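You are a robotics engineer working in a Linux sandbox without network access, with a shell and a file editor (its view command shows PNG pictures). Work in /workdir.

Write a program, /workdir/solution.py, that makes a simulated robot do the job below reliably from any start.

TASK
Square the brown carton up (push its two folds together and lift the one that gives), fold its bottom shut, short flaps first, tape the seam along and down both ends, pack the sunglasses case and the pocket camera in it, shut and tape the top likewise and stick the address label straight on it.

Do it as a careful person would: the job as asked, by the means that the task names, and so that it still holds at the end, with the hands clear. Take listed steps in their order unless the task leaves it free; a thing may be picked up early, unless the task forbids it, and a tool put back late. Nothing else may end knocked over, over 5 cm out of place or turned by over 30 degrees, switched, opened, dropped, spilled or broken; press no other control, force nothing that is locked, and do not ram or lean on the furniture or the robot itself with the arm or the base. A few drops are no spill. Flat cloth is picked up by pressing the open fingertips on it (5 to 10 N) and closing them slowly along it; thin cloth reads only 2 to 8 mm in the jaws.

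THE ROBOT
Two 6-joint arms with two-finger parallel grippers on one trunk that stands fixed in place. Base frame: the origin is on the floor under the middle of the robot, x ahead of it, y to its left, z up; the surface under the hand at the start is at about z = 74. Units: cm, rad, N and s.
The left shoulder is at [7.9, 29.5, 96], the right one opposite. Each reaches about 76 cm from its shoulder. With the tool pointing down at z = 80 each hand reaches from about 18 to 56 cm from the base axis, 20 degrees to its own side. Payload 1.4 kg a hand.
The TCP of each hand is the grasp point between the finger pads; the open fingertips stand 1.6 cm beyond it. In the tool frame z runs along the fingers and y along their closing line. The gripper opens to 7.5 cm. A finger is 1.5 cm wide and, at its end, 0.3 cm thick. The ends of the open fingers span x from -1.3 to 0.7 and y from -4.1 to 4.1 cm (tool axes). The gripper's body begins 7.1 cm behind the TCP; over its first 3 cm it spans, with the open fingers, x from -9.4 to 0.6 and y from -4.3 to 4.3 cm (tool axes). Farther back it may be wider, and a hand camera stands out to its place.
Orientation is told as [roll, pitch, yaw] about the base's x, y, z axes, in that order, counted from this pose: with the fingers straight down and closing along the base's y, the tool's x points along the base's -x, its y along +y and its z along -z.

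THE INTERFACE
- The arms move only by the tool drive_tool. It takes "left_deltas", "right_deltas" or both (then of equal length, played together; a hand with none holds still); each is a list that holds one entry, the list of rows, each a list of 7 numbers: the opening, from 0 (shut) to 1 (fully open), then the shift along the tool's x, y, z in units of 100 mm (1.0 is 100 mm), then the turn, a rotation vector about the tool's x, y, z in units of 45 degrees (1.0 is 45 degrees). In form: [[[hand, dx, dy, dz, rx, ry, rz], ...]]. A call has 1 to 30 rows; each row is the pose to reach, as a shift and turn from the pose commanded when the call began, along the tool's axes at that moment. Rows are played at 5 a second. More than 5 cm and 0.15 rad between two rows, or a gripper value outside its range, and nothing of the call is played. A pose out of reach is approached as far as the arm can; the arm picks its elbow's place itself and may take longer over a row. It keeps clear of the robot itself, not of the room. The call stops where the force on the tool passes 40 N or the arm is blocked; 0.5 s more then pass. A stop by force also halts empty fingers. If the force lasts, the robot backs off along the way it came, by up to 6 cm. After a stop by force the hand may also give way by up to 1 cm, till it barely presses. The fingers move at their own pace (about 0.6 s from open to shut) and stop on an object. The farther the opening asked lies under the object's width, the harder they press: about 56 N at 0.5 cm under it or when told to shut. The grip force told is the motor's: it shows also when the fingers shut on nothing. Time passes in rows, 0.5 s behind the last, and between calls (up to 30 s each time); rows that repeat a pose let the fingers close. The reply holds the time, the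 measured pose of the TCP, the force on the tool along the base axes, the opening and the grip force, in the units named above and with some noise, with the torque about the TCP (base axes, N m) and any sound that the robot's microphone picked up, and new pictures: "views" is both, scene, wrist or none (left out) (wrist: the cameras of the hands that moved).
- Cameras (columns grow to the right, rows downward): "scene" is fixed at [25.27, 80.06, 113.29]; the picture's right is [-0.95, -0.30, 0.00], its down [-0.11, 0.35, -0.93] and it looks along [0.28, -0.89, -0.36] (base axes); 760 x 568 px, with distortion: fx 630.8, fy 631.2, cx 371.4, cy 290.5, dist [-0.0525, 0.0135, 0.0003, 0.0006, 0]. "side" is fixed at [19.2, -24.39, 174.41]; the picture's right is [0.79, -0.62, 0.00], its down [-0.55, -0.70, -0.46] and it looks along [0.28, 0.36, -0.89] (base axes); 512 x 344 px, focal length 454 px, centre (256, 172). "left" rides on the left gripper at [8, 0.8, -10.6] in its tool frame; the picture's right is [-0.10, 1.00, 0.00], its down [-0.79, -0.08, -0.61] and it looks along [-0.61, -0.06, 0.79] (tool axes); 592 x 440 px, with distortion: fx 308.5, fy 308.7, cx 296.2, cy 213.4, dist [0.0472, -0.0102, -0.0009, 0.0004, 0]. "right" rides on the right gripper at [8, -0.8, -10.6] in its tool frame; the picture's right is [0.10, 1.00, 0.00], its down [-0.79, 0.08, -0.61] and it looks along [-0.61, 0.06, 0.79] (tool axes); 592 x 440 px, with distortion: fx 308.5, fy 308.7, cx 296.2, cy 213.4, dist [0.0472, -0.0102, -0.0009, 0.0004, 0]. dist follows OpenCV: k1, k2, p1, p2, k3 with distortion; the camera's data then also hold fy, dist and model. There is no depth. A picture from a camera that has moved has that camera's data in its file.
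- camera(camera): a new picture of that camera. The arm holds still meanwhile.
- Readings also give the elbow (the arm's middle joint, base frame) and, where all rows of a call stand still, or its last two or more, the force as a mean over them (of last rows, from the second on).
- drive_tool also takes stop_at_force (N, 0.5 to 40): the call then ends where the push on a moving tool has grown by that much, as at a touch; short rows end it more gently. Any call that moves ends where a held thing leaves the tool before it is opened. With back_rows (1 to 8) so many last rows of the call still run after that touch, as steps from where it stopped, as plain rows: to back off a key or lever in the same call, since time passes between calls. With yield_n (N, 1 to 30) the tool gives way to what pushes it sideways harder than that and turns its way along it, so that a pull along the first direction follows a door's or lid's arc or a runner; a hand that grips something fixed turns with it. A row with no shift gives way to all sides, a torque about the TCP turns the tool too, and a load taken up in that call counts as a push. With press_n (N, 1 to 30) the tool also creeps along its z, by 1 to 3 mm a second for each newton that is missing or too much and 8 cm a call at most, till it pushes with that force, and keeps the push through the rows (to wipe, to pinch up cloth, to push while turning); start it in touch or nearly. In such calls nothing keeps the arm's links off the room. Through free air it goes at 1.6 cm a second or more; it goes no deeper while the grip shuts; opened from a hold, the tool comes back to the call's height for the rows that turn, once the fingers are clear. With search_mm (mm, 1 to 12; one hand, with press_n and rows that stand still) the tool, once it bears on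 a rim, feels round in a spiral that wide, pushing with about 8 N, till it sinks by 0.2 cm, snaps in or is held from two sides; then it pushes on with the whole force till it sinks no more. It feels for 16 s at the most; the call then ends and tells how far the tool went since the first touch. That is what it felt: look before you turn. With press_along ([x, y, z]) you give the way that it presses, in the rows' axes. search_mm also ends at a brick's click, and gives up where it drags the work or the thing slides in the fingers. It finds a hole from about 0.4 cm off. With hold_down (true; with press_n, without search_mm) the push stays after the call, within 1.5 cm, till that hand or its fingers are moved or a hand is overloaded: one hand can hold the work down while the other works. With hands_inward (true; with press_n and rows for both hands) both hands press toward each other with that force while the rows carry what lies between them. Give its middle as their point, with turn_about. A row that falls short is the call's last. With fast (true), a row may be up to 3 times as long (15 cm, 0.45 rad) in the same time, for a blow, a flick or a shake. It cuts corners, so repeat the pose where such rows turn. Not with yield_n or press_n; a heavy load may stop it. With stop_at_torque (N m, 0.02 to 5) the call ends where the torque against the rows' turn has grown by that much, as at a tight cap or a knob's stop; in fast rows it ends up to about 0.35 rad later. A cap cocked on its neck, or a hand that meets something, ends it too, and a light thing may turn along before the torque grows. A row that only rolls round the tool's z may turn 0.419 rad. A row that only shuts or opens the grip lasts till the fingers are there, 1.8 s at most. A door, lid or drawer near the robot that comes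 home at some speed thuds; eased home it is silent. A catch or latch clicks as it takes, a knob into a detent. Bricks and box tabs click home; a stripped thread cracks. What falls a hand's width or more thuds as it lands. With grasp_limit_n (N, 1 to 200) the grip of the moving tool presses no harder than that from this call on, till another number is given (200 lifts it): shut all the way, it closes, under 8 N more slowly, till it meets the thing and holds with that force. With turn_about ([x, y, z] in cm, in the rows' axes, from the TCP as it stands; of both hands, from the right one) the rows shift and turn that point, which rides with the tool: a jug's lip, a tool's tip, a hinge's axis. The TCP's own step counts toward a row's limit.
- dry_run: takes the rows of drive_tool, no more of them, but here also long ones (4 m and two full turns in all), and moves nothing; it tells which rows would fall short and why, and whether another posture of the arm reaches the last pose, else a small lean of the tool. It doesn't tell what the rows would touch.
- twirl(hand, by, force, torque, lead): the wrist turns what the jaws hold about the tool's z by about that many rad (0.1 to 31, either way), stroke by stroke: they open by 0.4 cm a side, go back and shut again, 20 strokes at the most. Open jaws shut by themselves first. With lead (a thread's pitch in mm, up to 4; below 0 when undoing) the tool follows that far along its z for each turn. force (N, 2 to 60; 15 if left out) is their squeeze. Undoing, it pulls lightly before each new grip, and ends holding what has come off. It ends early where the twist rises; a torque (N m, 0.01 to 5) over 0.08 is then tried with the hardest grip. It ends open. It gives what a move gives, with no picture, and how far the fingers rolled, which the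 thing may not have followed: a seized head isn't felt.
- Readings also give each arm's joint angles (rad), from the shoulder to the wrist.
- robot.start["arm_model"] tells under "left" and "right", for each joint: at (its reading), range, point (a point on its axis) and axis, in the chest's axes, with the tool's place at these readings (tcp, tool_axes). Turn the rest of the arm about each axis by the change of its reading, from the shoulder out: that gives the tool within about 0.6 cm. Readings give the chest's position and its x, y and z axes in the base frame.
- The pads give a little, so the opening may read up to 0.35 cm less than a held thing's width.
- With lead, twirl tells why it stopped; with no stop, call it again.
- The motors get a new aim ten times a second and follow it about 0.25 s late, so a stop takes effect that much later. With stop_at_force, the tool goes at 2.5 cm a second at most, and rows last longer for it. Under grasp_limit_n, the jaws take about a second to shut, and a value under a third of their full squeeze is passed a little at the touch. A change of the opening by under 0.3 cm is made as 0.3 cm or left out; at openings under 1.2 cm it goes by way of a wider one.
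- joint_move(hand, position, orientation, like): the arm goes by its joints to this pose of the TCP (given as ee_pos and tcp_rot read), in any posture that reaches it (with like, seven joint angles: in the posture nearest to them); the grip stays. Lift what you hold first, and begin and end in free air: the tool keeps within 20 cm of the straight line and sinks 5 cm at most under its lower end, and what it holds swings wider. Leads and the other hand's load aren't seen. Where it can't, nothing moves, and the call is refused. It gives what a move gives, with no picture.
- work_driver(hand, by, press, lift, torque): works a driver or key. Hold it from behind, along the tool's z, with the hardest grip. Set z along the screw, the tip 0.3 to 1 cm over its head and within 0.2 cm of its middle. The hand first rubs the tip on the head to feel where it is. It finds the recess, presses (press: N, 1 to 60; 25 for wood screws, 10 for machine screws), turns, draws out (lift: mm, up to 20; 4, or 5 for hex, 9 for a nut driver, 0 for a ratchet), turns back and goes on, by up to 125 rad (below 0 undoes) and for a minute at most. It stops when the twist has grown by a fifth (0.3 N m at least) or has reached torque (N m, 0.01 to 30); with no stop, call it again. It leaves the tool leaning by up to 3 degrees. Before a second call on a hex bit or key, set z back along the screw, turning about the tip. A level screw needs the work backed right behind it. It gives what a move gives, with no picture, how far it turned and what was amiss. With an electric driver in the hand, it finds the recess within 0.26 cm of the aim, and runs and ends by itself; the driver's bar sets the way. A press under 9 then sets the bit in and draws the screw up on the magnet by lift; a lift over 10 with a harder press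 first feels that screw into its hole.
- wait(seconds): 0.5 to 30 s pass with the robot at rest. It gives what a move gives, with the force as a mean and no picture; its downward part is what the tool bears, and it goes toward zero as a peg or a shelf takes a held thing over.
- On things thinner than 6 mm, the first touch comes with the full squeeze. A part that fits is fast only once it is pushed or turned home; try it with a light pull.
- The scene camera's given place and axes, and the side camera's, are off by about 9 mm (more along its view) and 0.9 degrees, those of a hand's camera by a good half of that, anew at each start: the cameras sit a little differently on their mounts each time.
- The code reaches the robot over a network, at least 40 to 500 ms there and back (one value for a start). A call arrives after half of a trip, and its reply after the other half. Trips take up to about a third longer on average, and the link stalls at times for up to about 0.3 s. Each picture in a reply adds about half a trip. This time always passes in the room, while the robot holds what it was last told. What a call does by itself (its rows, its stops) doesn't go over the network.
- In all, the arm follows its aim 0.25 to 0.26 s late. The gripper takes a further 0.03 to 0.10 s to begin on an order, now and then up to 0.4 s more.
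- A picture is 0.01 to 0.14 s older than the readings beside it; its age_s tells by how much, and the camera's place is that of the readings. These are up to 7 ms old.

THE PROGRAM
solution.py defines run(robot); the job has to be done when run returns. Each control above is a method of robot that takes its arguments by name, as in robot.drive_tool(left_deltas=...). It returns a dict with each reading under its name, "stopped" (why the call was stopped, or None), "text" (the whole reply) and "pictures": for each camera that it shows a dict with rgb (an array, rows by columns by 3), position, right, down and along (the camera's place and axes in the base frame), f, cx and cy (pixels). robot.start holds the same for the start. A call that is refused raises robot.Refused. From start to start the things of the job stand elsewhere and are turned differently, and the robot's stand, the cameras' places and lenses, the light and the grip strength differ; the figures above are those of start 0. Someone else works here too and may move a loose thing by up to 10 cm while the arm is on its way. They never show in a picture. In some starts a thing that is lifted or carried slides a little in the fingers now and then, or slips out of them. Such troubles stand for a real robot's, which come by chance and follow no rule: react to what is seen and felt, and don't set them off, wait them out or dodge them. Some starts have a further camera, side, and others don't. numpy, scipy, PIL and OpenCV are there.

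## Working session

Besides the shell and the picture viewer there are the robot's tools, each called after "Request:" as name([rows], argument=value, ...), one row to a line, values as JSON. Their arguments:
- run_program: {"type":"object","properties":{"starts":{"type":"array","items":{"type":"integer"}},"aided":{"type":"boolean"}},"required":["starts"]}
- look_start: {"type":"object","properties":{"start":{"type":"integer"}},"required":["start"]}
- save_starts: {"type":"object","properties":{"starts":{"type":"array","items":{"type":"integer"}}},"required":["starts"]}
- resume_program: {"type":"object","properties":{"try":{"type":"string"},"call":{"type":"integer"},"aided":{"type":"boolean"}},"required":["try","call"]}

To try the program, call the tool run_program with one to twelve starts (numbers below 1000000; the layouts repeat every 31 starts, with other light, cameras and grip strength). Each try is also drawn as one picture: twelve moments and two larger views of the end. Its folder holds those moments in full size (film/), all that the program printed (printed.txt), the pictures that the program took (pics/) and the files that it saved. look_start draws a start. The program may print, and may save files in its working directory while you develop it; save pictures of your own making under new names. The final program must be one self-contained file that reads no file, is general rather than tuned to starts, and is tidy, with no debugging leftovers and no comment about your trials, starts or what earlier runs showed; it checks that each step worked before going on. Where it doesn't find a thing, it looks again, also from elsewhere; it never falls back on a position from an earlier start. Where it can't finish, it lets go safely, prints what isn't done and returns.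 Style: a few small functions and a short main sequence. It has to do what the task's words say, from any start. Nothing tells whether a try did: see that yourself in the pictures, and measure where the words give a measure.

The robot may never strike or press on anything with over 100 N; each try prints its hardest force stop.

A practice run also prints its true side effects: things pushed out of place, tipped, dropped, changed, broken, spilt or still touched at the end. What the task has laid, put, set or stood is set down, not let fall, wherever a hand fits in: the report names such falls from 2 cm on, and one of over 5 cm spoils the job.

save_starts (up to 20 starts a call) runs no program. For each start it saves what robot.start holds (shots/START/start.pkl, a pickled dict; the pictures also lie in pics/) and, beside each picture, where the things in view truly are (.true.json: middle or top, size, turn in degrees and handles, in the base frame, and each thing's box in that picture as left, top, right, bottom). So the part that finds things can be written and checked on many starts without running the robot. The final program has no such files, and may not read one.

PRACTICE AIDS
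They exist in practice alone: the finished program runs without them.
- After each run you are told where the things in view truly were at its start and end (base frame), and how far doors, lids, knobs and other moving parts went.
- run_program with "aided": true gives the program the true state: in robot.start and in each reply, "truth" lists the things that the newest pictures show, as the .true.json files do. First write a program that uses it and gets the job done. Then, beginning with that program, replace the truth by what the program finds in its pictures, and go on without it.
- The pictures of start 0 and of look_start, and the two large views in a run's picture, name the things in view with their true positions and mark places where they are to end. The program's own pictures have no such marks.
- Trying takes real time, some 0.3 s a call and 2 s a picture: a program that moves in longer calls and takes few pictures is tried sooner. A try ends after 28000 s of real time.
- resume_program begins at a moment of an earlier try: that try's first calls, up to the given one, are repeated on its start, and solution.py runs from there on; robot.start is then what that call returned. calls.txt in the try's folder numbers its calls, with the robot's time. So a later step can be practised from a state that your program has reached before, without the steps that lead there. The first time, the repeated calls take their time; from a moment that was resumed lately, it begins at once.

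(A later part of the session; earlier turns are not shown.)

Request:
run_program(starts=[124,125,127,128,132,133,135,129,115,116,117,118], aided=true)

```text
start 124: the program ran to its end; ended at 1747 s after 1065 calls; force stops 0; side effects: none; picture: runs/086_start124/film.png
truly, at the start (base frame, cm): brown carton middle [47.4, 25.4, 74.2], turned -90.0 degrees; sunglasses case middle [64.2, -14.2, 77.1], turned 96.0 degrees; brown carton inside top [42.9, 25.4, 81.3], turned -90.0 degrees; pocket camera middle [72.4, -13.3, 76.9], turned 96.0 degrees; address label middle [52.4, -15.5, 82.7], turned 96.0 degrees; brown carton back bottom flap middle [38.7, 11.4, 75.1], turned to 0.0 degrees (shut 90.0, open 0.0); brown carton front bottom flap middle [38.7, 25.4, 74.2], turned to 0.0 degrees (shut 90.0, open 0.0); brown carton left bottom flap middle [39.1, 28.4, 74.8], turned to 0.0 degrees (shut 90.0, open 0.0); brown carton back wall middle [47.4, 11.4, 75.1], turned to 178.0 degrees (shut 90.0, open 0.0); brown carton right wall middle [47.4, 8.4, 74.4], turned to 2.0 degrees (shut 90.0, open 0.0); brown carton left wall middle [47.4, 28.4, 74.8], turned to 2.0 degrees (shut 90.0, open 0.0); label feeder middle [49.9, -15.8, 78.9], turned 96.0 degrees; brown carton back top flap middle [56.0, 11.4, 75.1], turned to 0.0 degrees (shut 90.0, open 0.0); brown carton right top flap middle [55.6, 8.4, 74.4], turned to -0.0 degrees (shut 90.0, open 0.0); brown carton front top flap middle [56.0, 25.4, 74.2], turned to 0.0 degrees (shut 90.0, open 0.0); brown carton left top flap middle [55.6, 28.4, 74.8], turned to 0.0 degrees (shut 90.0, open 0.0)
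truly, at the end (base frame, cm): brown carton middle [45.7, 14.8, 79.2], turned -134.0 degrees; sunglasses case middle [38.9, 24.0, 76.6], turned 47.0 degrees; pocket camera middle [43.9, 19.0, 76.3], turned 49.0 degrees; address label middle [42.7, 18.7, 84.5], turned 141.0 degrees; brown carton right top flap middle [35.9, 14.9, 83.9], turned to 89.9 degrees (shut 90.0, open 0.0); brown carton back top flap middle [37.8, 22.1, 84.3], turned to 90.2 degrees (shut 90.0, open 0.0); brown carton right wall middle [33.4, 12.3, 79.2], turned to 89.1 degrees (shut 90.0, open 0.0); brown carton front top flap middle [43.1, 17.3, 84.3], turned to 90.3 degrees (shut 90.0, open 0.0); brown carton back wall middle [35.2, 24.6, 79.2], turned to 90.9 degrees (shut 90.0, open 0.0); brown carton left top flap middle [45.0, 24.5, 83.9], turned to 89.9 degrees (shut 90.0, open 0.0); brown carton back bottom flap middle [37.8, 22.1, 74.2], turned to 90.0 degrees (shut 90.0, open 0.0); label feeder middle [48.9, -15.6, 78.9], turned 104.0 degrees; brown carton left wall middle [47.5, 27.1, 79.2], turned to 89.1 degrees (shut 90.0, open 0.0); brown carton front bottom flap middle [43.1, 17.3, 74.2], turned to 90.0 degrees (shut 90.0, open 0.0); brown carton left bottom flap middle [45.0, 24.5, 74.5], turned to 89.7 degrees (shut 90.0, open 0.0)
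truly, parts that move: brown carton back bottom flap turns from 90 (shut) to 0 (open) degrees: 0 at the start, -6.1 to 90.3 on the way, 90 at the end; brown carton front bottom flap turns from 90 (shut) to 0 (open) degrees: 0 at the start, -1.5 to 90.3 on the way, 90 at the end; brown carton left bottom flap turns from 90 (shut) to 0 (open) degrees: 0 at the start, 0 to 147.1 on the way, 89.7 at the end; brown carton back wall turns from 90 (shut) to 0 (open) degrees: 178 at the start, 45 to 178 on the way, 90.9 at the end; brown carton right wall turns from 90 (shut) to 0 (open) degrees: 2 at the start, 2 to 135 on the way, 89.1 at the end; brown carton left wall turns from 90 (shut) to 0 (open) degrees: 2 at the start, 2 to 135 on the way, 89.1 at the end; brown carton back top flap turns from 90 (shut) to 0 (open) degrees: 0 at the start, -0.9 to 90.3 on the way, 90.2 at the end; brown carton right top flap turns from 90 (shut) to 0 (open) degrees: -0 at the start, -0.4 to 147.4 on the way, 89.9 at the end

start 125: the program ran to its end; ended at 1524 s after 972 calls; force stops 0; side effects: none; picture: runs/086_start125/film.png
truly, at the start (base frame, cm): brown carton middle [46.2, 15.2, 74.2], turned -83.0 degrees; sunglasses case middle [37.5, -25.2, 77.1], turned -98.0 degrees; brown carton inside top [41.8, 14.7, 81.3], turned -83.0 degrees; pocket camera middle [29.3, -24.1, 76.9], turned -98.0 degrees; address label middle [49.2, -26.8, 82.7], turned -98.0 degrees; brown carton left bottom flap middle [37.7, 17.2, 74.8], turned to 0.0 degrees (shut 90.0, open 0.0); brown carton front bottom flap middle [37.7, 14.2, 74.2], turned to 0.0 degrees (shut 90.0, open 0.0); lost property board middle [42.0, -25.8, 74.6], turned -98.0 degrees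; brown carton back bottom flap middle [39.4, 0.3, 75.1], turned to 0.0 degrees (shut 90.0, open 0.0); label feeder middle [51.8, -27.1, 78.9], turned -98.0 degrees; brown carton left wall middle [45.9, 18.2, 74.8], turned to 2.0 degrees (shut 90.0, open 0.0); brown carton right bottom flap middle [40.1, -2.6, 74.4], turned to -0.0 degrees (shut 90.0, open 0.0); brown carton back wall middle [47.9, 1.3, 75.1], turned to 178.0 degrees (shut 90.0, open 0.0); blue tape gun middle [36.9, 35.3, 78.1], turned 0.0 degrees; brown carton left top flap middle [54.1, 19.2, 74.8], turned to 0.0 degrees (shut 90.0, open 0.0); brown carton front top flap middle [54.8, 16.3, 74.2], turned to 0.0 degrees (shut 90.0, open 0.0)
truly, at the end (base frame, cm): brown carton middle [44.2, -4.8, 79.2], turned -134.0 degrees; sunglasses case middle [36.3, 3.2, 76.6], turned 47.0 degrees; brown carton inside top [39.1, 0.2, 74.8], turned -134.0 degrees; pocket camera middle [41.8, -2.0, 76.4], turned 43.0 degrees; address label middle [40.5, -1.4, 84.5], turned -44.0 degrees; brown carton right top flap middle [34.4, -4.6, 83.9], turned to 90.0 degrees (shut 90.0, open 0.0); brown carton back top flap middle [36.5, 2.7, 84.3], turned to 90.2 degrees (shut 90.0, open 0.0); brown carton right wall middle [32.0, -7.1, 79.2], turned to 89.7 degrees (shut 90.0, open 0.0); brown carton back wall middle [33.9, 5.2, 79.2], turned to 90.3 degrees (shut 90.0, open 0.0); brown carton front top flap middle [41.7, -2.3, 84.3], turned to 90.3 degrees (shut 90.0, open 0.0); brown carton left top flap middle [43.7, 4.9, 83.9], turned to 90.0 degrees (shut 90.0, open 0.0); brown carton left wall middle [46.2, 7.5, 79.2], turned to 89.7 degrees (shut 90.0, open 0.0); brown carton back bottom flap middle [36.5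, 2.7, 74.2], turned to 90.0 degrees (shut 90.0, open 0.0); blue tape gun middle [36.7, 35.3, 78.1], turned 0.0 degrees; lost property board middle [42.0, -25.8, 74.6], turned -98.0 degrees; brown carton left bottom flap middle [43.7, 4.9, 74.5], turned to 89.7 degrees (shut 90.0, open 0.0)
truly, parts that move: brown carton left bottom flap turns from 90 (shut) to 0 (open) degrees: 0 at the start, 0 to 147 on the way, 89.7 at the end; brown carton front bottom flap turns from 90 (shut) to 0 (open) degrees: 0 at the start, 0 to 90.3 on the way, 90 at the end; brown carton back bottom flap turns from 90 (shut) to 0 (open) degrees: 0 at the start, -23.8 to 90.3 on the way, 90 at the end; brown carton left wall turns from 90 (shut) to 0 (open) degrees: 2 at the start, 2 to 135 on the way, 89.7 at the end; brown carton right bottom flap turns from 90 (shut) to 0 (open) degrees: -0 at the start, -0 to 148.2 on the way, 89.7 at the end; brown carton back wall turns from 90 (shut) to 0 (open) degrees: 178 at the start, 45 to 178 on the way, 90.3 at the end; brown carton left top flap turns from 90 (shut) to 0 (open) degrees: 0 at the start, 0 to 138.2 on the way, 90 at the end; brown carton front top flap turns from 90 (shut) to 0 (open) degrees: 0 at the start, -10.6 to 90.4 on the way, 90.3 at the end

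start 127: the program ran to its end; ended at 1551 s after 963 calls; force stops 0; side effects: none; picture: runs/086_start127/film.png
truly, at the start (base frame, cm): brown carton middle [42.8, 20.1, 74.2], turned -99.0 degrees; sunglasses case middle [43.6, -20.8, 77.1], turned -95.0 degrees; brown carton inside top [38.4, 20.8, 81.3], turned -99.0 degrees; pocket camera middle [35.3, -20.1, 76.9], turned -95.0 degrees; address label middle [55.3, -21.7, 82.7], turned -95.0 degrees; brown carton back bottom flap middle [32.2, 7.6, 75.1], turned to 0.0 degrees (shut 90.0, open 0.0); brown carton front bottom flap middle [34.3, 21.4, 74.2], turned to 0.0 degrees (shut 90.0, open 0.0); brown carton back wall middle [40.7, 6.3, 75.1], turned to 178.0 degrees (shut 90.0, open 0.0); brown carton left bottom flap middle [35.1, 24.3, 74.8], turned to 0.0 degrees (shut 90.0, open 0.0); brown carton left wall middle [43.3, 23.1, 74.8], turned to 2.0 degrees (shut 90.0, open 0.0); brown carton back top flap middle [49.2, 5.0, 75.1], turned to 0.0 degrees (shut 90.0, open 0.0); brown carton right top flap middle [48.4, 2.0, 74.4], turned to -0.0 degrees (shut 90.0, open 0.0); brown carton front top flap middle [51.3, 18.8, 74.2], turned to 0.0 degrees (shut 90.0, open 0.0); brown carton left top flap middle [51.4, 21.8, 74.8], turned to 0.0 degrees (shut 90.0, open 0.0); blue tape gun middle [45.5, 41.0, 78.1], turned 0.0 degrees; lost property board middle [48.1, -21.2, 74.6], turned -95.0 degrees
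truly, at the end (base frame, cm): brown carton middle [43.2, -1.7, 79.2], turned -130.0 degrees; sunglasses case middle [34.8, 6.1, 76.6], turned 50.0 degrees; brown carton inside top [37.7, 2.9, 74.8], turned -130.0 degrees; pocket camera middle [41.1, 1.4, 76.4], turned 50.0 degrees; address label middle [39.2, 1.0, 84.5], turned -39.0 degrees; brown carton back top flap middle [34.9, 5.2, 84.3], turned to 90.2 degrees (shut 90.0, open 0.0); brown carton right top flap middle [33.4, -2.2, 83.9], turned to 90.0 degrees (shut 90.0, open 0.0); brown carton back wall middle [32.2, 7.5, 79.2], turned to 90.3 degrees (shut 90.0, open 0.0); brown carton right wall middle [31.1, -4.9, 79.2], turned to 89.7 degrees (shut 90.0, open 0.0); brown carton left top flap middle [42.0, 7.9, 83.9], turned to 90.0 degrees (shut 90.0, open 0.0); brown carton front top flap middle [40.5, 0.6, 84.3], turned to 90.3 degrees (shut 90.0, open 0.0); brown carton left wall middle [44.3, 10.7, 79.2], turned to 89.7 degrees (shut 90.0, open 0.0); brown carton back bottom flap middle [34.9, 5.2, 74.2], turned to 90.0 degrees (shut 90.0, open 0.0); brown carton left bottom flap middle [42.0, 7.9, 74.5], turned to 89.7 degrees (shut 90.0, open 0.0); brown carton front bottom flap middle [40.5, 0.6, 74.2], turned to 90.0 degrees (shut 90.0, open 0.0); lost property board middle [48.1, -21.2, 74.6], turned -95.0 degrees
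truly, parts that move: brown carton back bottom flap turns from 90 (shut) to 0 (open) degrees: 0 at the start, -5.6 to 90.3 on the way, 90 at the end; brown carton front bottom flap turns from 90 (shut) to 0 (open) degrees: 0 at the start, 0 to 90.4 on the way, 90 at the end; brown carton back wall turns from 90 (shut) to 0 (open) degrees: 178 at the start, 45 to 178 on the way, 90.3 at the end; brown carton left bottom flap turns from 90 (shut) to 0 (open) degrees: 0 at the start, 0 to 147.4 on the way, 89.7 at the end; brown carton left wall turns from 90 (shut) to 0 (open) degrees: 2 at the start, 2 to 135 on the way, 89.7 at the end; brown carton back top flap turns from 90 (shut) to 0 (open) degrees: 0 at the start, -2.7 to 90.3 on the way, 90.2 at the end; brown carton right top flap turns from 90 (shut) to 0 (open) degrees: -0 at the start, -0 to 138.3 on the way, 90 at the end; brown carton front top flap turns from 90 (shut) to 0 (open) degrees: 0 at the start, -2.2 to 90.4 on the way, 90.3 at the end

start 128: the program ran to its end; ended at 2271 s after 1260 calls; force stops 0; side effects: none; picture: runs/086_start128/film.png
truly, at the start (base frame, cm): brown carton middle [48.3, 29.8, 74.2], turned -84.0 degrees; sunglasses case middle [47.9, -11.4, 77.1], turned -92.0 degrees; brown carton inside top [43.9, 29.4, 81.3], turned -84.0 degrees; pocket camera middle [39.6, -11.0, 76.9], turned -92.0 degrees; address label middle [59.7, -11.9, 82.7], turned -92.0 degrees; brown carton left bottom flap middle [39.8, 32.0, 74.8], turned to 0.0 degrees (shut 90.0, open 0.0); brown carton front bottom flap middle [39.7, 28.9, 74.2], turned to 0.0 degrees (shut 90.0, open 0.0); brown carton back bottom flap middle [41.2, 15.0, 75.1], turned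 to 0.0 degrees (shut 90.0, open 0.0); brown carton left wall middle [48.0, 32.8, 74.8], turned to 2.0 degrees (shut 90.0, open 0.0); brown carton back wall middle [49.8, 15.9, 75.1], turned to 178.0 degrees (shut 90.0, open 0.0); brown carton right wall middle [50.1, 12.9, 74.4], turned to 2.0 degrees (shut 90.0, open 0.0); brown carton left top flap middle [56.2, 33.7, 74.8], turned to 0.0 degrees (shut 90.0, open 0.0); brown carton front top flap middle [56.9, 30.7, 74.2], turned to 0.0 degrees (shut 90.0, open 0.0); brown carton back top flap middle [58.4, 16.8, 75.1], turned to 0.0 degrees (shut 90.0, open 0.0); brown carton right top flap middle [58.3, 13.8, 74.4], turned to -0.0 degrees (shut 90.0, open 0.0); blue tape gun middle [51.6, 52.3, 78.1], turned -3.0 degrees
truly, at the end (base frame, cm): brown carton middle [44.5, 8.9, 79.2], turned -133.0 degrees; sunglasses case middle [37.6, 17.4, 76.6], turned 44.0 degrees; brown carton inside top [39.2, 13.8, 74.8], turned -133.0 degrees; pocket camera middle [42.5, 12.1, 76.4], turned 47.0 degrees; address label middle [40.9, 11.8, 84.5], turned -41.0 degrees; brown carton back top flap middle [36.4, 16.1, 84.3], turned to 90.3 degrees (shut 90.0, open 0.0); brown carton right top flap middle [34.6, 8.9, 83.9], turned to 89.9 degrees (shut 90.0, open 0.0); brown carton front top flap middle [41.9, 11.3, 84.3], turned to 90.3 degrees (shut 90.0, open 0.0); brown carton back wall middle [33.8, 18.5, 79.2], turned to 91.0 degrees (shut 90.0, open 0.0); brown carton right wall middle [32.2, 6.3, 79.2], turned to 89.0 degrees (shut 90.0, open 0.0); brown carton left top flap middle [43.7, 18.5, 83.9], turned to 89.9 degrees (shut 90.0, open 0.0); brown carton back bottom flap middle [36.4, 16.1, 74.2], turned to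 90.0 degrees (shut 90.0, open 0.0); brown carton left wall middle [46.1, 21.2, 79.2], turned to 89.0 degrees (shut 90.0, open 0.0); brown carton front bottom flap middle [41.9, 11.3, 74.2], turned to 90.0 degrees (shut 90.0, open 0.0); brown carton left bottom flap middle [43.7, 18.5, 74.5], turned to 89.7 degrees (shut 90.0, open 0.0)
truly, parts that move: brown carton left bottom flap turns from 90 (shut) to 0 (open) degrees: 0 at the start, 0 to 147.5 on the way, 89.7 at the end; brown carton front bottom flap turns from 90 (shut) to 0 (open) degrees: 0 at the start, -4.1 to 90.4 on the way, 90 at the end; brown carton back bottom flap turns from 90 (shut) to 0 (open) degrees: 0 at the start, -5.2 to 90.3 on the way, 90 at the end; brown carton left wall turns from 90 (shut) to 0 (open) degrees: 2 at the start, 2 to 135 on the way, 89 at the end; brown carton back wall turns from 90 (shut) to 0 (open) degrees: 178 at the start, 45 to 178 on the way, 91 at the end; brown carton right wall turns from 90 (shut) to 0 (open) degrees: 2 at the start, 2 to 135 on the way, 89 at the end; brown carton left top flap turns from 90 (shut) to 0 (open) degrees: 0 at the start, 0 to 138.2 on the way, 89.9 at the end; brown carton front top flap turns from 90 (shut) to 0 (open) degrees: 0 at the start, -1.9 to 90.3 on the way, 90.3 at the end

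start 132: the program ran to its end; ended at 1595 s after 942 calls; force stops 0; side effects: none; picture: runs/086_start132/film.png
truly, at the start (base frame, cm): brown carton middle [53.0, 26.6, 74.2], turned -109.0 degrees; sunglasses case middle [49.9, -12.1, 77.1], turned -88.0 degrees; brown carton inside top [48.8, 28.0, 81.3], turned -109.0 degrees; pocket camera middle [41.6, -12.4, 76.9], turned -88.0 degrees; address label middle [61.7, -11.8, 82.7], turned -88.0 degrees; brown carton back bottom flap middle [40.3, 16.1, 75.1], turned to 0.0 degrees (shut 90.0, open 0.0); brown carton front bottom flap middle [44.8, 29.3, 74.2], turned to 0.0 degrees (shut 90.0, open 0.0); brown carton right bottom flap middle [39.7, 13.1, 74.4], turned to -0.0 degrees (shut 90.0, open 0.0); brown carton left bottom flap middle [46.2, 32.1, 74.8], turned to 0.0 degrees (shut 90.0, open 0.0); brown carton back wall middle [48.5, 13.3, 75.1], turned to 178.0 degrees (shut 90.0, open 0.0); brown carton left wall middle [54.0, 29.4, 74.8], turned to 2.0 degrees (shut 90.0, open 0.0); brown carton back top flap middle [56.7, 10.6, 75.1], turned to 0.0 degrees (shut 90.0, open 0.0); brown carton right top flap middle [55.4, 7.8, 74.4], turned to -0.0 degrees (shut 90.0, open 0.0); brown carton front top flap middle [61.2, 23.8, 74.2], turned to 0.0 degrees (shut 90.0, open 0.0); brown carton left top flap middle [61.8, 26.8, 74.8], turned to 0.0 degrees (shut 90.0, open 0.0); blue tape gun middle [54.0, 47.2, 78.1], turned -1.0 degrees
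truly, at the end (base frame, cm): brown carton middle [48.4, 6.2, 79.2], turned -136.0 degrees; sunglasses case middle [40.8, 14.3, 76.6], turned 47.0 degrees; brown carton inside top [43.4, 11.4, 74.8], turned -136.0 degrees; pocket camera middle [47.2, 9.9, 76.3], turned 45.0 degrees; address label middle [44.9, 9.6, 84.5], turned -46.0 degrees; brown carton back top flap middle [40.9, 13.9, 84.3], turned to 90.2 degrees (shut 90.0, open 0.0); brown carton right top flap middle [38.6, 6.7, 83.9], turned to 90.0 degrees (shut 90.0, open 0.0); brown carton back wall middle [38.4, 16.5, 79.2], turned to 90.3 degrees (shut 90.0, open 0.0); brown carton right wall middle [36.1, 4.3, 79.2], turned to 89.7 degrees (shut 90.0, open 0.0); brown carton front top flap middle [45.9, 8.8, 84.3], turned to 90.3 degrees (shut 90.0, open 0.0); brown carton left top flap middle [48.2, 15.9, 83.9], turned to 90.0 degrees (shut 90.0, open 0.0); brown carton back bottom flap middle [40.9, 13.9, 74.2], turned to 90.0 degrees (shut 90.0, open 0.0); brown carton left wall middle [50.7, 18.4, 79.2], turned to 89.7 degrees (shut 90.0, open 0.0); brown carton front bottom flap middle [45.9, 8.8, 74.2], turned to 90.0 degrees (shut 90.0, open 0.0); brown carton left bottom flap middle [48.2, 15.9, 74.5], turned to 89.7 degrees (shut 90.0, open 0.0)
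truly, parts that move: brown carton back bottom flap turns from 90 (shut) to 0 (open) degrees: 0 at the start, -6.3 to 90.3 on the way, 90 at the end; brown carton front bottom flap turns from 90 (shut) to 0 (open) degrees: 0 at the start, -3.2 to 90.3 on the way, 90 at the end; brown carton right bottom flap turns from 90 (shut) to 0 (open) degrees: -0 at the start, -0 to 148.4 on the way, 89.7 at the end; brown carton left bottom flap turns from 90 (shut) to 0 (open) degrees: 0 at the start, 0 to 146.6 on the way, 89.7 at the end; brown carton back wall turns from 90 (shut) to 0 (open) degrees: 178 at the start, 45 to 178 on the way, 90.3 at the end; brown carton left wall turns from 90 (shut) to 0 (open) degrees: 2 at the start, 2 to 135 on the way, 89.7 at the end; brown carton back top flap turns from 90 (shut) to 0 (open) degrees: 0 at the start, -7.5 to 90.3 on the way, 90.2 at the end; brown carton right top flap turns from 90 (shut) to 0 (open) degrees: -0 at the start, -0 to 138.2 on the way, 90 at the end

start 133: the program ran to its end; ended at 1825 s after 1117 calls; force stops 1, the hardest at 40 N; side effects: tape board was pushed out of place; picture: runs/086_start133/film.png
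truly, at the start (base frame, cm): sunglasses case middle [58.1, -26.8, 77.1], turned 82.0 degrees; brown carton inside top [43.5, 14.6, 81.3], turned -85.0 degrees; pocket camera middle [66.3, -28.0, 76.9], turned 82.0 degrees; address label middle [46.4, -25.2, 82.7], turned 82.0 degrees; brown carton front bottom flap middle [39.3, 14.3, 74.2], turned to 0.0 degrees (shut 90.0, open 0.0); brown carton back bottom flap middle [40.5, 0.3, 75.1], turned to 0.0 degrees (shut 90.0, open 0.0); brown carton left bottom flap middle [39.4, 17.3, 74.8], turned to 0.0 degrees (shut 90.0, open 0.0); brown carton right bottom flap middle [41.2, -2.6, 74.4], turned to -0.0 degrees (shut 90.0, open 0.0); brown carton left wall middle [47.7, 18.0, 74.8], turned to 2.0 degrees (shut 90.0, open 0.0); brown carton back wall middle [49.1, 1.1, 75.1], turned to 178.0 degrees (shut 90.0, open 0.0); brown carton right wall middle [49.4, -1.9, 74.4], turned to 2.0 degrees (shut 90.0, open 0.0); label feeder middle [43.8, -24.9, 78.9], turned 82.0 degrees; brown carton left top flap middle [55.9, 18.7, 74.8], turned to 0.0 degrees (shut 90.0, open 0.0); brown carton front top flap middle [56.5, 15.8, 74.2], turned to 0.0 degrees (shut 90.0, open 0.0); brown carton back top flap middle [57.7, 1.8, 75.1], turned to 0.0 degrees (shut 90.0, open 0.0); brown carton right top flap middle [57.6, -1.2, 74.4], turned to -0.0 degrees (shut 90.0, open 0.0)
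truly, at the end (base frame, cm): brown carton middle [47.2, 2.3, 79.2], turned -91.0 degrees; sunglasses case middle [36.0, 3.0, 76.6], turned 91.0 degrees; brown carton inside top [40.0, 2.4, 74.8], turned -91.0 degrees; pocket camera middle [43.6, 3.0, 76.4], turned 88.0 degrees; address label middle [37.7, -1.0, 84.5], turned -2.0 degrees; brown carton back top flap middle [36.4, 2.4, 84.3], turned to 90.3 degrees (shut 90.0, open 0.0); brown carton left top flap middle [40.1, 9.0, 83.9], turned to 89.9 degrees (shut 90.0, open 0.0); brown carton right top flap middle [39.9, -4.2, 83.9], turned to 89.9 degrees (shut 90.0, open 0.0); brown carton back wall middle [32.8, 2.5, 79.2], turned to 90.3 degrees (shut 90.0, open 0.0); brown carton left wall middle [40.2, 12.6, 79.2], turned to 89.7 degrees (shut 90.0, open 0.0); brown carton front top flap middle [43.6, 2.4, 84.3], turned to 90.2 degrees (shut 90.0, open 0.0); brown carton right wall middle [39.8, -7.8, 79.2], turned to 89.7 degrees (shut 90.0, open 0.0); label feeder middle [43.8, -24.9, 78.9], turned 82.0 degrees; brown carton left bottom flap middle [40.1, 9.0, 74.5], turned to 89.7 degrees (shut 90.0, open 0.0); brown carton back bottom flap middle [36.4, 2.4, 74.2], turned to 90.0 degrees (shut 90.0, open 0.0); brown carton front bottom flap middle [43.6, 2.4, 74.2], turned to 90.0 degrees (shut 90.0, open 0.0)
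truly, parts that move: brown carton front bottom flap turns from 90 (shut) to 0 (open) degrees: 0 at the start, -0.1 to 90.3 on the way, 90 at the end; brown carton back bottom flap turns from 90 (shut) to 0 (open) degrees: 0 at the start, -12.7 to 90.3 on the way, 90 at the end; brown carton left bottom flap turns from 90 (shut) to 0 (open) degrees: 0 at the start, 0 to 148.2 on the way, 89.7 at the end; brown carton right bottom flap turns from 90 (shut) to 0 (open) degrees: -0 at the start, -0.1 to 147.5 on the way, 89.7 at the end; brown carton left wall turns from 90 (shut) to 0 (open) degrees: 2 at the start, 2 to 135 on the way, 89.7 at the end; brown carton back wall turns from 90 (shut) to 0 (open) degrees: 178 at the start, 45 to 178 on the way, 90.3 at the end; brown carton right wall turns from 90 (shut) to 0 (open) degrees: 2 at the start, 2 to 135 on the way, 89.7 at the end; brown carton left top flap turns from 90 (shut) to 0 (open) degrees: 0 at the start, -0.1 to 138.2 on the way, 89.9 at the end

start 135: the program ran to its end; ended at 1682 s after 993 calls; force stops 0; side effects: none; picture: runs/086_start135/film.png
truly, at the start (base frame, cm): brown carton middle [53.1, 22.1, 74.2], turned -90.0 degrees; sunglasses case middle [55.7, -19.3, 77.1], turned 177.0 degrees; brown carton inside top [48.7, 22.1, 81.3], turned -90.0 degrees; pocket camera middle [56.0, -11.0, 76.9], turned 177.0 degrees; address label middle [55.1, -31.1, 82.7], turned 177.0 degrees; brown carton back bottom flap middle [44.4, 8.2, 75.1], turned to 0.0 degrees (shut 90.0, open 0.0); brown carton front bottom flap middle [44.5, 22.2, 74.2], turned to 0.0 degrees (shut 90.0, open 0.0); brown carton left bottom flap middle [44.9, 25.2, 74.8], turned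 to 0.0 degrees (shut 90.0, open 0.0); brown carton right bottom flap middle [44.8, 5.2, 74.4], turned to -0.0 degrees (shut 90.0, open 0.0); brown carton back wall middle [53.0, 8.1, 75.1], turned to 178.0 degrees (shut 90.0, open 0.0); brown carton left wall middle [53.2, 25.1, 74.8], turned to 2.0 degrees (shut 90.0, open 0.0); brown carton right wall middle [53.0, 5.1, 74.4], turned to 2.0 degrees (shut 90.0, open 0.0); label feeder middle [55.0, -33.7, 78.9], turned 177.0 degrees; brown carton back top flap middle [61.7, 8.0, 75.1], turned to 0.0 degrees (shut 90.0, open 0.0); brown carton left top flap middle [61.4, 25.0, 74.8], turned to 0.0 degrees (shut 90.0, open 0.0); brown carton front top flap middle [61.8, 22.0, 74.2], turned to 0.0 degrees (shut 90.0, open 0.0)
truly, at the end (base frame, cm): brown carton middle [45.3, -3.7, 79.2], turned -135.0 degrees; sunglasses case middle [37.1, 4.3, 76.6], turned 44.0 degrees; brown carton inside top [40.2, 1.4, 74.8], turned -135.0 degrees; pocket camera middle [43.5, -0.8, 76.4], turned 43.0 degrees; address label middle [41.6, -0.3, 84.5], turned -45.0 degrees; brown carton right top flap middle [35.5, -3.3, 83.9], turned to 90.0 degrees (shut 90.0, open 0.0); brown carton back top flap middle [37.6, 3.9, 84.3], turned to 90.2 degrees (shut 90.0, open 0.0); brown carton right wall middle [33.0, -5.8, 79.2], turned to 89.6 degrees (shut 90.0, open 0.0); brown carton back wall middle [35.0, 6.4, 79.2], turned to 90.4 degrees (shut 90.0, open 0.0); brown carton front top flap middle [42.7, -1.2, 84.3], turned to 90.3 degrees (shut 90.0, open 0.0); brown carton left top flap middle [44.8, 6.1, 83.9], turned to 90.0 degrees (shut 90.0, open 0.0); brown carton left wall middle [47.3, 8.6, 79.2], turned to 89.6 degrees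 (shut 90.0, open 0.0); brown carton back bottom flap middle [37.6, 3.9, 74.2], turned to 90.0 degrees (shut 90.0, open 0.0); brown carton left bottom flap middle [44.8, 6.1, 74.5], turned to 89.7 degrees (shut 90.0, open 0.0); brown carton front bottom flap middle [42.7, -1.2, 74.2], turned to 90.0 degrees (shut 90.0, open 0.0)
truly, parts that move: brown carton back bottom flap turns from 90 (shut) to 0 (open) degrees: 0 at the start, -6.4 to 90.3 on the way, 90 at the end; brown carton front bottom flap turns from 90 (shut) to 0 (open) degrees: 0 at the start, 0 to 90.3 on the way, 90 at the end; brown carton left bottom flap turns from 90 (shut) to 0 (open) degrees: 0 at the start, 0 to 147.7 on the way, 89.7 at the end; brown carton right bottom flap turns from 90 (shut) to 0 (open) degrees: -0 at the start, -0 to 148.1 on the way, 89.7 at the end; brown carton back wall turns from 90 (shut) to 0 (open) degrees: 178 at the start, 45 to 178 on the way, 90.4 at the end; brown carton left wall turns from 90 (shut) to 0 (open) degrees: 2 at the start, 2 to 135 on the way, 89.6 at the end; brown carton right wall turns from 90 (shut) to 0 (open) degrees: 2 at the start, 2 to 135 on the way, 89.6 at the end; brown carton back top flap turns from 90 (shut) to 0 (open) degrees: 0 at the start, -3.1 to 90.3 on the way, 90.2 at the end

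start 129: the program ran to its end; ended at 1620 s after 957 calls; force stops 0; side effects: none; picture: runs/086_start129/film.png
truly, at the start (base frame, cm): brown carton middle [46.2, 18.1, 74.2], turned -99.0 degrees; sunglasses case middle [48.9, -18.1, 77.1], turned 106.0 degrees; brown carton inside top [41.7, 18.8, 81.3], turned -99.0 degrees; pocket camera middle [56.9, -15.8, 76.9], turned 106.0 degrees; address label middle [37.6, -21.4, 82.7], turned 106.0 degrees; brown carton back bottom flap middle [35.5, 5.5, 75.1], turned to 0.0 degrees (shut 90.0, open 0.0); brown carton front bottom flap middle [37.6, 19.4, 74.2], turned to 0.0 degrees (shut 90.0, open 0.0); brown carton left bottom flap middle [38.5, 22.3, 74.8], turned to 0.0 degrees (shut 90.0, open 0.0); brown carton back wall middle [44.1, 4.3, 75.1], turned to 178.0 degrees (shut 90.0, open 0.0); brown carton right wall middle [43.6, 1.3, 74.4], turned to 2.0 degrees (shut 90.0, open 0.0); brown carton left wall middle [46.6, 21.1, 74.8], turned to 2.0 degrees (shut 90.0, open 0.0); label feeder middle [35.1, -22.2, 78.9], turned 106.0 degrees; brown carton back top flap middle [52.6, 3.0, 75.1], turned to 0.0 degrees (shut 90.0, open 0.0); brown carton right top flap middle [51.8, 0.0, 74.4], turned to -0.0 degrees (shut 90.0, open 0.0); brown carton front top flap middle [54.7, 16.8, 74.2], turned to 0.0 degrees (shut 90.0, open 0.0); brown carton left top flap middle [54.8, 19.8, 74.8], turned to 0.0 degrees (shut 90.0, open 0.0)
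truly, at the end (base frame, cm): brown carton middle [43.6, 5.3, 79.2], turned -129.0 degrees; sunglasses case middle [35.4, 12.7, 76.6], turned 50.0 degrees; brown carton inside top [38.0, 9.8, 74.8], turned -129.0 degrees; pocket camera middle [42.0, 9.0, 76.3], turned 47.0 degrees; address label middle [39.5, 8.6, 84.5], turned 147.0 degrees; brown carton back top flap middle [35.2, 12.0, 84.3], turned to 90.2 degrees (shut 90.0, open 0.0); brown carton right top flap middle [33.9, 4.6, 83.9], turned to 90.0 degrees (shut 90.0, open 0.0); brown carton back wall middle [32.4, 14.2, 79.2], turned to 90.3 degrees (shut 90.0, open 0.0); brown carton front top flap middle [40.8, 7.5, 84.3], turned to 90.3 degrees (shut 90.0, open 0.0); brown carton left top flap middle [42.2, 14.9, 83.9], turned to 89.9 degrees (shut 90.0, open 0.0); label feeder middle [35.1, -22.2, 78.9], turned 106.0 degrees; brown carton right wall middle [31.6, 1.8, 79.2], turned to 89.7 degrees (shut 90.0, open 0.0); brown carton left wall middle [44.4, 17.7, 79.2], turned to 89.7 degrees (shut 90.0, open 0.0); brown carton back bottom flap middle [35.2, 12.0, 74.2], turned to 90.0 degrees (shut 90.0, open 0.0); brown carton left bottom flap middle [42.2, 14.9, 74.5], turned to 89.7 degrees (shut 90.0, open 0.0); brown carton front bottom flap middle [40.8, 7.5, 74.2], turned to 90.0 degrees (shut 90.0, open 0.0)
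truly, parts that move: brown carton back bottom flap turns from 90 (shut) to 0 (open) degrees: 0 at the start, -6 to 90.3 on the way, 90 at the end; brown carton front bottom flap turns from 90 (shut) to 0 (open) degrees: 0 at the start, -2 to 90.3 on the way, 90 at the end; brown carton left bottom flap turns from 90 (shut) to 0 (open) degrees: 0 at the start, 0 to 147 on the way, 89.7 at the end; brown carton back wall turns from 90 (shut) to 0 (open) degrees: 178 at the start, 45 to 178 on the way, 90.3 at the end; brown carton right wall turns from 90 (shut) to 0 (open) degrees: 2 at the start, 2 to 135 on the way, 89.7 at the end; brown carton left wall turns from 90 (shut) to 0 (open) degrees: 2 at the start, 2 to 135 on the way, 89.7 at the end; brown carton back top flap turns from 90 (shut) to 0 (open) degrees: 0 at the start, -2.9 to 90.3 on the way, 90.2 at the end; brown carton right top flap turns from 90 (shut) to 0 (open) degrees: -0 at the start, -0.6 to 138.3 on the way, 90 at the end

start 115: the program ran to its end; ended at 1599 s after 943 calls; force stops 0; side effects: none; picture: runs/086_start115/film.png
truly, at the start (base frame, cm): brown carton middle [37.5, 17.0, 74.2], turned -109.0 degrees; sunglasses case middle [41.8, -22.9, 77.1], turned 114.0 degrees; brown carton inside top [33.3, 18.4, 81.3], turned -109.0 degrees; pocket camera middle [49.4, -19.5, 76.9], turned 114.0 degrees; address label middle [31.0, -27.6, 82.7], turned 114.0 degrees; brown carton front bottom flap middle [29.3, 19.8, 74.2], turned to 0.0 degrees (shut 90.0, open 0.0); brown carton left bottom flap middle [30.6, 22.5, 74.8], turned to 0.0 degrees (shut 90.0, open 0.0); brown carton back bottom flap middle [24.9, 6.5, 75.1], turned to 0.0 degrees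 (shut 90.0, open 0.0); brown carton left wall middle [38.4, 19.9, 74.8], turned to 2.0 degrees (shut 90.0, open 0.0); brown carton back wall middle [33.0, 3.8, 75.1], turned to 178.0 degrees (shut 90.0, open 0.0); label feeder middle [28.7, -28.7, 78.9], turned 114.0 degrees; brown carton right bottom flap middle [24.3, 3.5, 74.4], turned to -0.0 degrees (shut 90.0, open 0.0); brown carton left top flap middle [46.3, 17.3, 74.8], turned to 0.0 degrees (shut 90.0, open 0.0); brown carton front top flap middle [45.7, 14.3, 74.2], turned to 0.0 degrees (shut 90.0, open 0.0); brown carton back top flap middle [41.2, 1.0, 75.1], turned to 0.0 degrees (shut 90.0, open 0.0); brown carton right top flap middle [39.9, -1.7, 74.4], turned to -0.0 degrees (shut 90.0, open 0.0)
truly, at the end (base frame, cm): brown carton middle [43.4, -0.7, 79.2], turned -127.0 degrees; sunglasses case middle [35.3, 6.6, 76.6], turned 55.0 degrees; brown carton inside top [37.7, 3.6, 74.8], turned -127.0 degrees; pocket camera middle [41.3, 2.5, 76.4], turned 52.0 degrees; address label middle [36.0, 5.0, 84.5], turned 146.0 degrees; brown carton back top flap middle [34.8, 5.8, 84.3], turned to 90.3 degrees (shut 90.0, open 0.0); brown carton right top flap middle [33.6, -1.6, 83.9], turned to 89.9 degrees (shut 90.0, open 0.0); brown carton back wall middle [32.0, 8.0, 79.2], turned to 90.3 degrees (shut 90.0, open 0.0); brown carton left top flap middle [41.7, 8.9, 83.9], turned to 89.9 degrees (shut 90.0, open 0.0); label feeder middle [28.7, -28.7, 78.9], turned 114.0 degrees; brown carton right wall middle [31.5, -4.5, 79.2], turned to 89.7 degrees (shut 90.0, open 0.0); brown carton front top flap middle [40.6, 1.4, 84.3], turned to 90.2 degrees (shut 90.0, open 0.0); brown carton left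 wall middle [43.9, 11.7, 79.2], turned to 89.7 degrees (shut 90.0, open 0.0); brown carton back bottom flap middle [34.8, 5.8, 74.2], turned to 90.0 degrees (shut 90.0, open 0.0); lost property board middle [37.7, -24.7, 74.6], turned 114.0 degrees; brown carton left bottom flap middle [41.7, 8.9, 74.5], turned to 89.7 degrees (shut 90.0, open 0.0)
truly, parts that move: brown carton front bottom flap turns from 90 (shut) to 0 (open) degrees: 0 at the start, -2 to 90.4 on the way, 90 at the end; brown carton left bottom flap turns from 90 (shut) to 0 (open) degrees: 0 at the start, 0 to 147.8 on the way, 89.7 at the end; brown carton back bottom flap turns from 90 (shut) to 0 (open) degrees: 0 at the start, -24.3 to 90.3 on the way, 90 at the end; brown carton left wall turns from 90 (shut) to 0 (open) degrees: 2 at the start, 2 to 135 on the way, 89.7 at the end; brown carton back wall turns from 90 (shut) to 0 (open) degrees: 178 at the start, 45 to 178 on the way, 90.3 at the end; brown carton right bottom flap turns from 90 (shut) to 0 (open) degrees: -0 at the start, -0.1 to 148.3 on the way, 89.7 at the end; brown carton left top flap turns from 90 (shut) to 0 (open) degrees: 0 at the start, 0 to 138.2 on the way, 89.9 at the end; brown carton front top flap turns from 90 (shut) to 0 (open) degrees: 0 at the start, -2.9 to 90.4 on the way, 90.2 at the end

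start 116: the program ran to its end; ended at 1633 s after 972 calls; force stops 0; side effects: none; picture: runs/086_start116/film.png
truly, at the start (base frame, cm): brown carton middle [51.2, 27.0, 74.2], turned -80.0 degrees; sunglasses case middle [56.6, -16.9, 77.1], turned 104.0 degrees; brown carton inside top [46.8, 26.2, 81.3], turned -80.0 degrees; pocket camera middle [64.6, -14.9, 76.9], turned 104.0 degrees; address label middle [45.2, -19.8, 82.7], turned 104.0 degrees; brown carton back bottom flap middle [45.3, 11.7, 75.1], turned to 0.0 degrees (shut 90.0, open 0.0); brown carton front bottom flap middle [42.7, 25.5, 74.2], turned to 0.0 degrees (shut 90.0, open 0.0); brown carton left bottom flap middle [42.5, 28.5, 74.8], turned to 0.0 degrees (shut 90.0, open 0.0); label feeder middle [42.6, -20.5, 78.9], turned 104.0 degrees; brown carton back wall middle [53.7, 13.3, 75.1], turned to 178.0 degrees (shut 90.0, open 0.0); brown carton right wall middle [54.3, 10.3, 74.4], turned to 2.0 degrees (shut 90.0, open 0.0); brown carton left wall middle [50.7, 30.0, 74.8], turned to 2.0 degrees (shut 90.0, open 0.0); brown carton back top flap middle [62.2, 14.8, 75.1], turned to 0.0 degrees (shut 90.0, open 0.0); brown carton right top flap middle [62.4, 11.8, 74.4], turned to -0.0 degrees (shut 90.0, open 0.0); brown carton front top flap middle [59.7, 28.6, 74.2], turned to 0.0 degrees (shut 90.0, open 0.0); brown carton left top flap middle [58.8, 31.5, 74.8], turned to 0.0 degrees (shut 90.0, open 0.0)
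truly, at the end (base frame, cm): brown carton middle [45.1, 9.4, 79.2], turned -129.0 degrees; sunglasses case middle [35.5, 15.4, 76.6], turned 52.0 degrees; pocket camera middle [43.2, 13.2, 76.3], turned 50.0 degrees; address label middle [37.8, 15.7, 84.5], turned 145.0 degrees; brown carton back top flap middle [36.7, 16.1, 84.3], turned to 90.2 degrees (shut 90.0, open 0.0); brown carton right top flap middle [35.4, 8.7, 83.9], turned to 89.9 degrees (shut 90.0, open 0.0); brown carton back wall middle [33.9, 18.3, 79.2], turned to 90.4 degrees (shut 90.0, open 0.0); brown carton front top flap middle [42.4, 11.7, 84.3], turned to 90.2 degrees (shut 90.0, open 0.0); brown carton right wall middle [33.1, 5.9, 79.2], turned to 89.6 degrees (shut 90.0, open 0.0); brown carton left top flap middle [43.6, 19.0, 83.9], turned to 89.9 degrees (shut 90.0, open 0.0); label feeder middle [42.6, -20.5, 78.9], turned 104.0 degrees; brown carton back bottom flap middle [36.7, 16.1, 74.2], turned to 90.0 degrees (shut 90.0, open 0.0); brown carton left wall middle [45.8, 21.9, 79.2], turned to 89.6 degrees (shut 90.0, open 0.0); brown carton front bottom flap middle [42.4, 11.7, 74.2], turned to 90.0 degrees (shut 90.0, open 0.0); brown carton left bottom flap middle [43.6, 19.0, 74.5], turned to 89.7 degrees (shut 90.0, open 0.0)
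truly, parts that move: brown carton back bottom flap turns from 90 (shut) to 0 (open) degrees: 0 at the start, -6 to 90.3 on the way, 90 at the end; brown carton front bottom flap turns from 90 (shut) to 0 (open) degrees: 0 at the start, 0 to 90.3 on the way, 90 at the end; brown carton left bottom flap turns from 90 (shut) to 0 (open) degrees: 0 at the start, 0 to 147.6 on the way, 89.7 at the end; brown carton back wall turns from 90 (shut) to 0 (open) degrees: 178 at the start, 45 to 178 on the way, 90.4 at the end; brown carton right wall turns from 90 (shut) to 0 (open) degrees: 2 at the start, 2 to 135 on the way, 89.6 at the end; brown carton left wall turns from 90 (shut) to 0 (open) degrees: 2 at the start, 2 to 135 on the way, 89.6 at the end; brown carton back top flap turns from 90 (shut) to 0 (open) degrees: 0 at the start, -1 to 90.3 on the way, 90.2 at the end; brown carton right top flap turns from 90 (shut) to 0 (open) degrees: -0 at the start, -0 to 138.2 on the way, 89.9 at the end

start 117: the program ran to its end; ended at 1737 s after 955 calls; force stops 0; side effects: none; picture: runs/086_start117/film.png
truly, at the start (base frame, cm): brown carton middle [40.7, 20.4, 74.2], turned -93.0 degrees; sunglasses case middle [49.4, -22.3, 77.1], turned 116.0 degrees; brown carton inside top [36.3, 20.7, 81.3], turned -93.0 degrees; pocket camera middle [56.9, -18.6, 76.9], turned 116.0 degrees; address label middle [38.8, -27.5, 82.7], turned 116.0 degrees; brown carton back bottom flap middle [31.3, 6.9, 75.1], turned to 0.0 degrees (shut 90.0, open 0.0); brown carton front bottom flap middle [32.1, 20.9, 74.2], turned to 0.0 degrees (shut 90.0, open 0.0); brown carton left bottom flap middle [32.7, 23.9, 74.8], turned to 0.0 degrees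 (shut 90.0, open 0.0); brown carton back wall middle [39.9, 6.4, 75.1], turned to 178.0 degrees (shut 90.0, open 0.0); brown carton left wall middle [40.9, 23.4, 74.8], turned to 2.0 degrees (shut 90.0, open 0.0); brown carton right wall middle [39.7, 3.4, 74.4], turned to 2.0 degrees (shut 90.0, open 0.0); label feeder middle [36.5, -28.7, 78.9], turned 116.0 degrees; brown carton back top flap middle [48.5, 5.9, 75.1], turned to 0.0 degrees (shut 90.0, open 0.0); brown carton front top flap middle [49.3, 19.9, 74.2], turned to 0.0 degrees (shut 90.0, open 0.0); brown carton left top flap middle [49.1, 22.9, 74.8], turned to 0.0 degrees (shut 90.0, open 0.0); brown carton right top flap middle [47.9, 2.9, 74.4], turned to -0.0 degrees (shut 90.0, open 0.0)
truly, at the end (base frame, cm): brown carton middle [44.9, -0.5, 79.2], turned -128.0 degrees; sunglasses case middle [36.9, 6.8, 76.6], turned 50.0 degrees; brown carton inside top [39.2, 3.9, 74.8], turned -128.0 degrees; pocket camera middle [42.6, 2.4, 76.4], turned 49.0 degrees; address label middle [37.5, 5.4, 84.5], turned 145.0 degrees; brown carton back top flap middle [36.3, 6.1, 84.3], turned to 90.3 degrees (shut 90.0, open 0.0); brown carton right top flap middle [35.1, -1.3, 83.9], turned to 89.9 degrees (shut 90.0, open 0.0); brown carton back wall middle [33.5, 8.3, 79.2], turned to 90.3 degrees (shut 90.0, open 0.0); brown carton left top flap middle [43.2, 9.1, 83.9], turned to 89.9 degrees (shut 90.0, open 0.0); brown carton right wall middle [32.9, -4.1, 79.2], turned to 89.7 degrees (shut 90.0, open 0.0); brown carton front top flap middle [42.0, 1.7, 84.3], turned to 90.2 degrees (shut 90.0, open 0.0); label feeder middle [37.2, -29.7, 78.9], turned 109.0 degrees; brown carton left wall middle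 [45.4, 12.0, 79.2], turned to 89.7 degrees (shut 90.0, open 0.0); brown carton back bottom flap middle [36.3, 6.1, 74.2], turned to 90.0 degrees (shut 90.0, open 0.0); brown carton left bottom flap middle [43.2, 9.1, 74.5], turned to 89.7 degrees (shut 90.0, open 0.0); brown carton front bottom flap middle [42.0, 1.7, 74.2], turned to 90.0 degrees (shut 90.0, open 0.0)
truly, parts that move: brown carton back bottom flap turns from 90 (shut) to 0 (open) degrees: 0 at the start, -12.7 to 90.3 on the way, 90 at the end; brown carton front bottom flap turns from 90 (shut) to 0 (open) degrees: 0 at the start, 0 to 90.4 on the way, 90 at the end; brown carton left bottom flap turns from 90 (shut) to 0 (open) degrees: 0 at the start, 0 to 147.5 on the way, 89.7 at the end; brown carton back wall turns from 90 (shut) to 0 (open) degrees: 178 at the start, 45 to 178 on the way, 90.3 at the end; brown carton left wall turns from 90 (shut) to 0 (open) degrees: 2 at the start, 2 to 135 on the way, 89.7 at the end; brown carton right wall turns from 90 (shut) to 0 (open) degrees: 2 at the start, 2 to 135 on the way, 89.7 at the end; brown carton back top flap turns from 90 (shut) to 0 (open) degrees: 0 at the start, -0.4 to 90.3 on the way, 90.3 at the end; brown carton front top flap turns from 90 (shut) to 0 (open) degrees: 0 at the start, -2.7 to 90.3 on the way, 90.2 at the end

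start 118: the program ran to its end; ended at 1661 s after 954 calls; force stops 0; side effects: none; picture: runs/086_start118/film.png
truly, at the start (base frame, cm): brown carton middle [42.3, 9.9, 74.2], turned -91.0 degrees; sunglasses case middle [52.4, -28.2, 77.1], turned 91.0 degrees; brown carton inside top [37.8, 10.0, 81.3], turned -91.0 degrees; pocket camera middle [60.7, -28.0, 76.9], turned 91.0 degrees; address label middle [40.6, -28.5, 82.7], turned 91.0 degrees; brown carton front bottom flap middle [33.7, 10.1, 74.2], turned to 0.0 degrees (shut 90.0, open 0.0); brown carton left bottom flap middle [34.1, 13.1, 74.8], turned to 0.0 degrees (shut 90.0, open 0.0); brown carton back bottom flap middle [33.4, -3.9, 75.1], turned to 0.0 degrees (shut 90.0, open 0.0); brown carton right bottom flap middle [33.7, -6.9, 74.4], turned to -0.0 degrees (shut 90.0, open 0.0); brown carton left wall middle [42.4, 12.9, 74.8], turned to 2.0 degrees (shut 90.0, open 0.0); brown carton back wall middle [42.0, -4.1, 75.1], turned to 178.0 degrees (shut 90.0, open 0.0); brown carton right wall middle [41.9, -7.1, 74.4], turned to 2.0 degrees (shut 90.0, open 0.0); brown carton left top flap middle [50.6, 12.7, 74.8], turned to 0.0 degrees (shut 90.0, open 0.0); brown carton front top flap middle [50.9, 9.7, 74.2], turned to 0.0 degrees (shut 90.0, open 0.0); brown carton back top flap middle [50.6, -4.3, 75.1], turned to 0.0 degrees (shut 90.0, open 0.0); label feeder middle [38.0, -28.6, 78.9], turned 91.0 degrees
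truly, at the end (base frame, cm): brown carton middle [44.7, -1.4, 79.2], turned -131.0 degrees; sunglasses case middle [36.5, 6.4, 76.6], turned 49.0 degrees; brown carton inside top [39.3, 3.3, 74.8], turned -131.0 degrees; pocket camera middle [42.6, 1.7, 76.4], turned 47.0 degrees; address label middle [40.8, 2.1, 84.5], turned 146.0 degrees; brown carton back top flap middle [36.6, 5.7, 84.3], turned to 90.2 degrees (shut 90.0, open 0.0); brown carton right top flap middle [34.9, -1.7, 83.9], turned to 89.9 degrees (shut 90.0, open 0.0); brown carton back wall middle [33.9, 8.0, 79.2], turned to 90.3 degrees (shut 90.0, open 0.0); brown carton right wall middle [32.5, -4.3, 79.2], turned to 89.7 degrees (shut 90.0, open 0.0); brown carton left top flap middle [43.7, 8.3, 83.9], turned to 89.9 degrees (shut 90.0, open 0.0); brown carton front top flap middle [42.0, 0.9, 84.3], turned to 90.3 degrees (shut 90.0, open 0.0); label feeder middle [38.0, -28.6, 78.9], turned 91.0 degrees; brown carton left wall middle [46.0, 11.0, 79.2], turned to 89.7 degrees (shut 90.0, open 0.0); brown carton back bottom flap middle [36.6, 5.7, 74.2], turned to 90.0 degrees (shut 90.0, open 0.0); brown carton left bottom flap middle [43.7, 8.3, 74.5], turned to 89.7 degrees (shut 90.0, open 0.0); blue tape gun middle [42.0, 32.5, 78.1], turned -8.0 degrees
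truly, parts that move: brown carton front bottom flap turns from 90 (shut) to 0 (open) degrees: 0 at the start, -0.4 to 90.4 on the way, 90 at the end; brown carton left bottom flap turns from 90 (shut) to 0 (open) degrees: 0 at the start, 0 to 147.2 on the way, 89.7 at the end; brown carton back bottom flap turns from 90 (shut) to 0 (open) degrees: 0 at the start, -25.1 to 90.4 on the way, 90 at the end; brown carton right bottom flap turns from 90 (shut) to 0 (open) degrees: -0 at the start, -0 to 147.5 on the way, 89.7 at the end; brown carton left wall turns from 90 (shut) to 0 (open) degrees: 2 at the start, 2 to 135 on the way, 89.7 at the end; brown carton back wall turns from 90 (shut) to 0 (open) degrees: 178 at the start, 45 to 178 on the way, 90.3 at the end; brown carton right wall turns from 90 (shut) to 0 (open) degrees: 2 at the start, 2 to 135 on the way, 89.7 at the end; brown carton left top flap turns from 90 (shut) to 0 (open) degrees: 0 at the start, 0 to 138.2 on the way, 89.9 at the end
```

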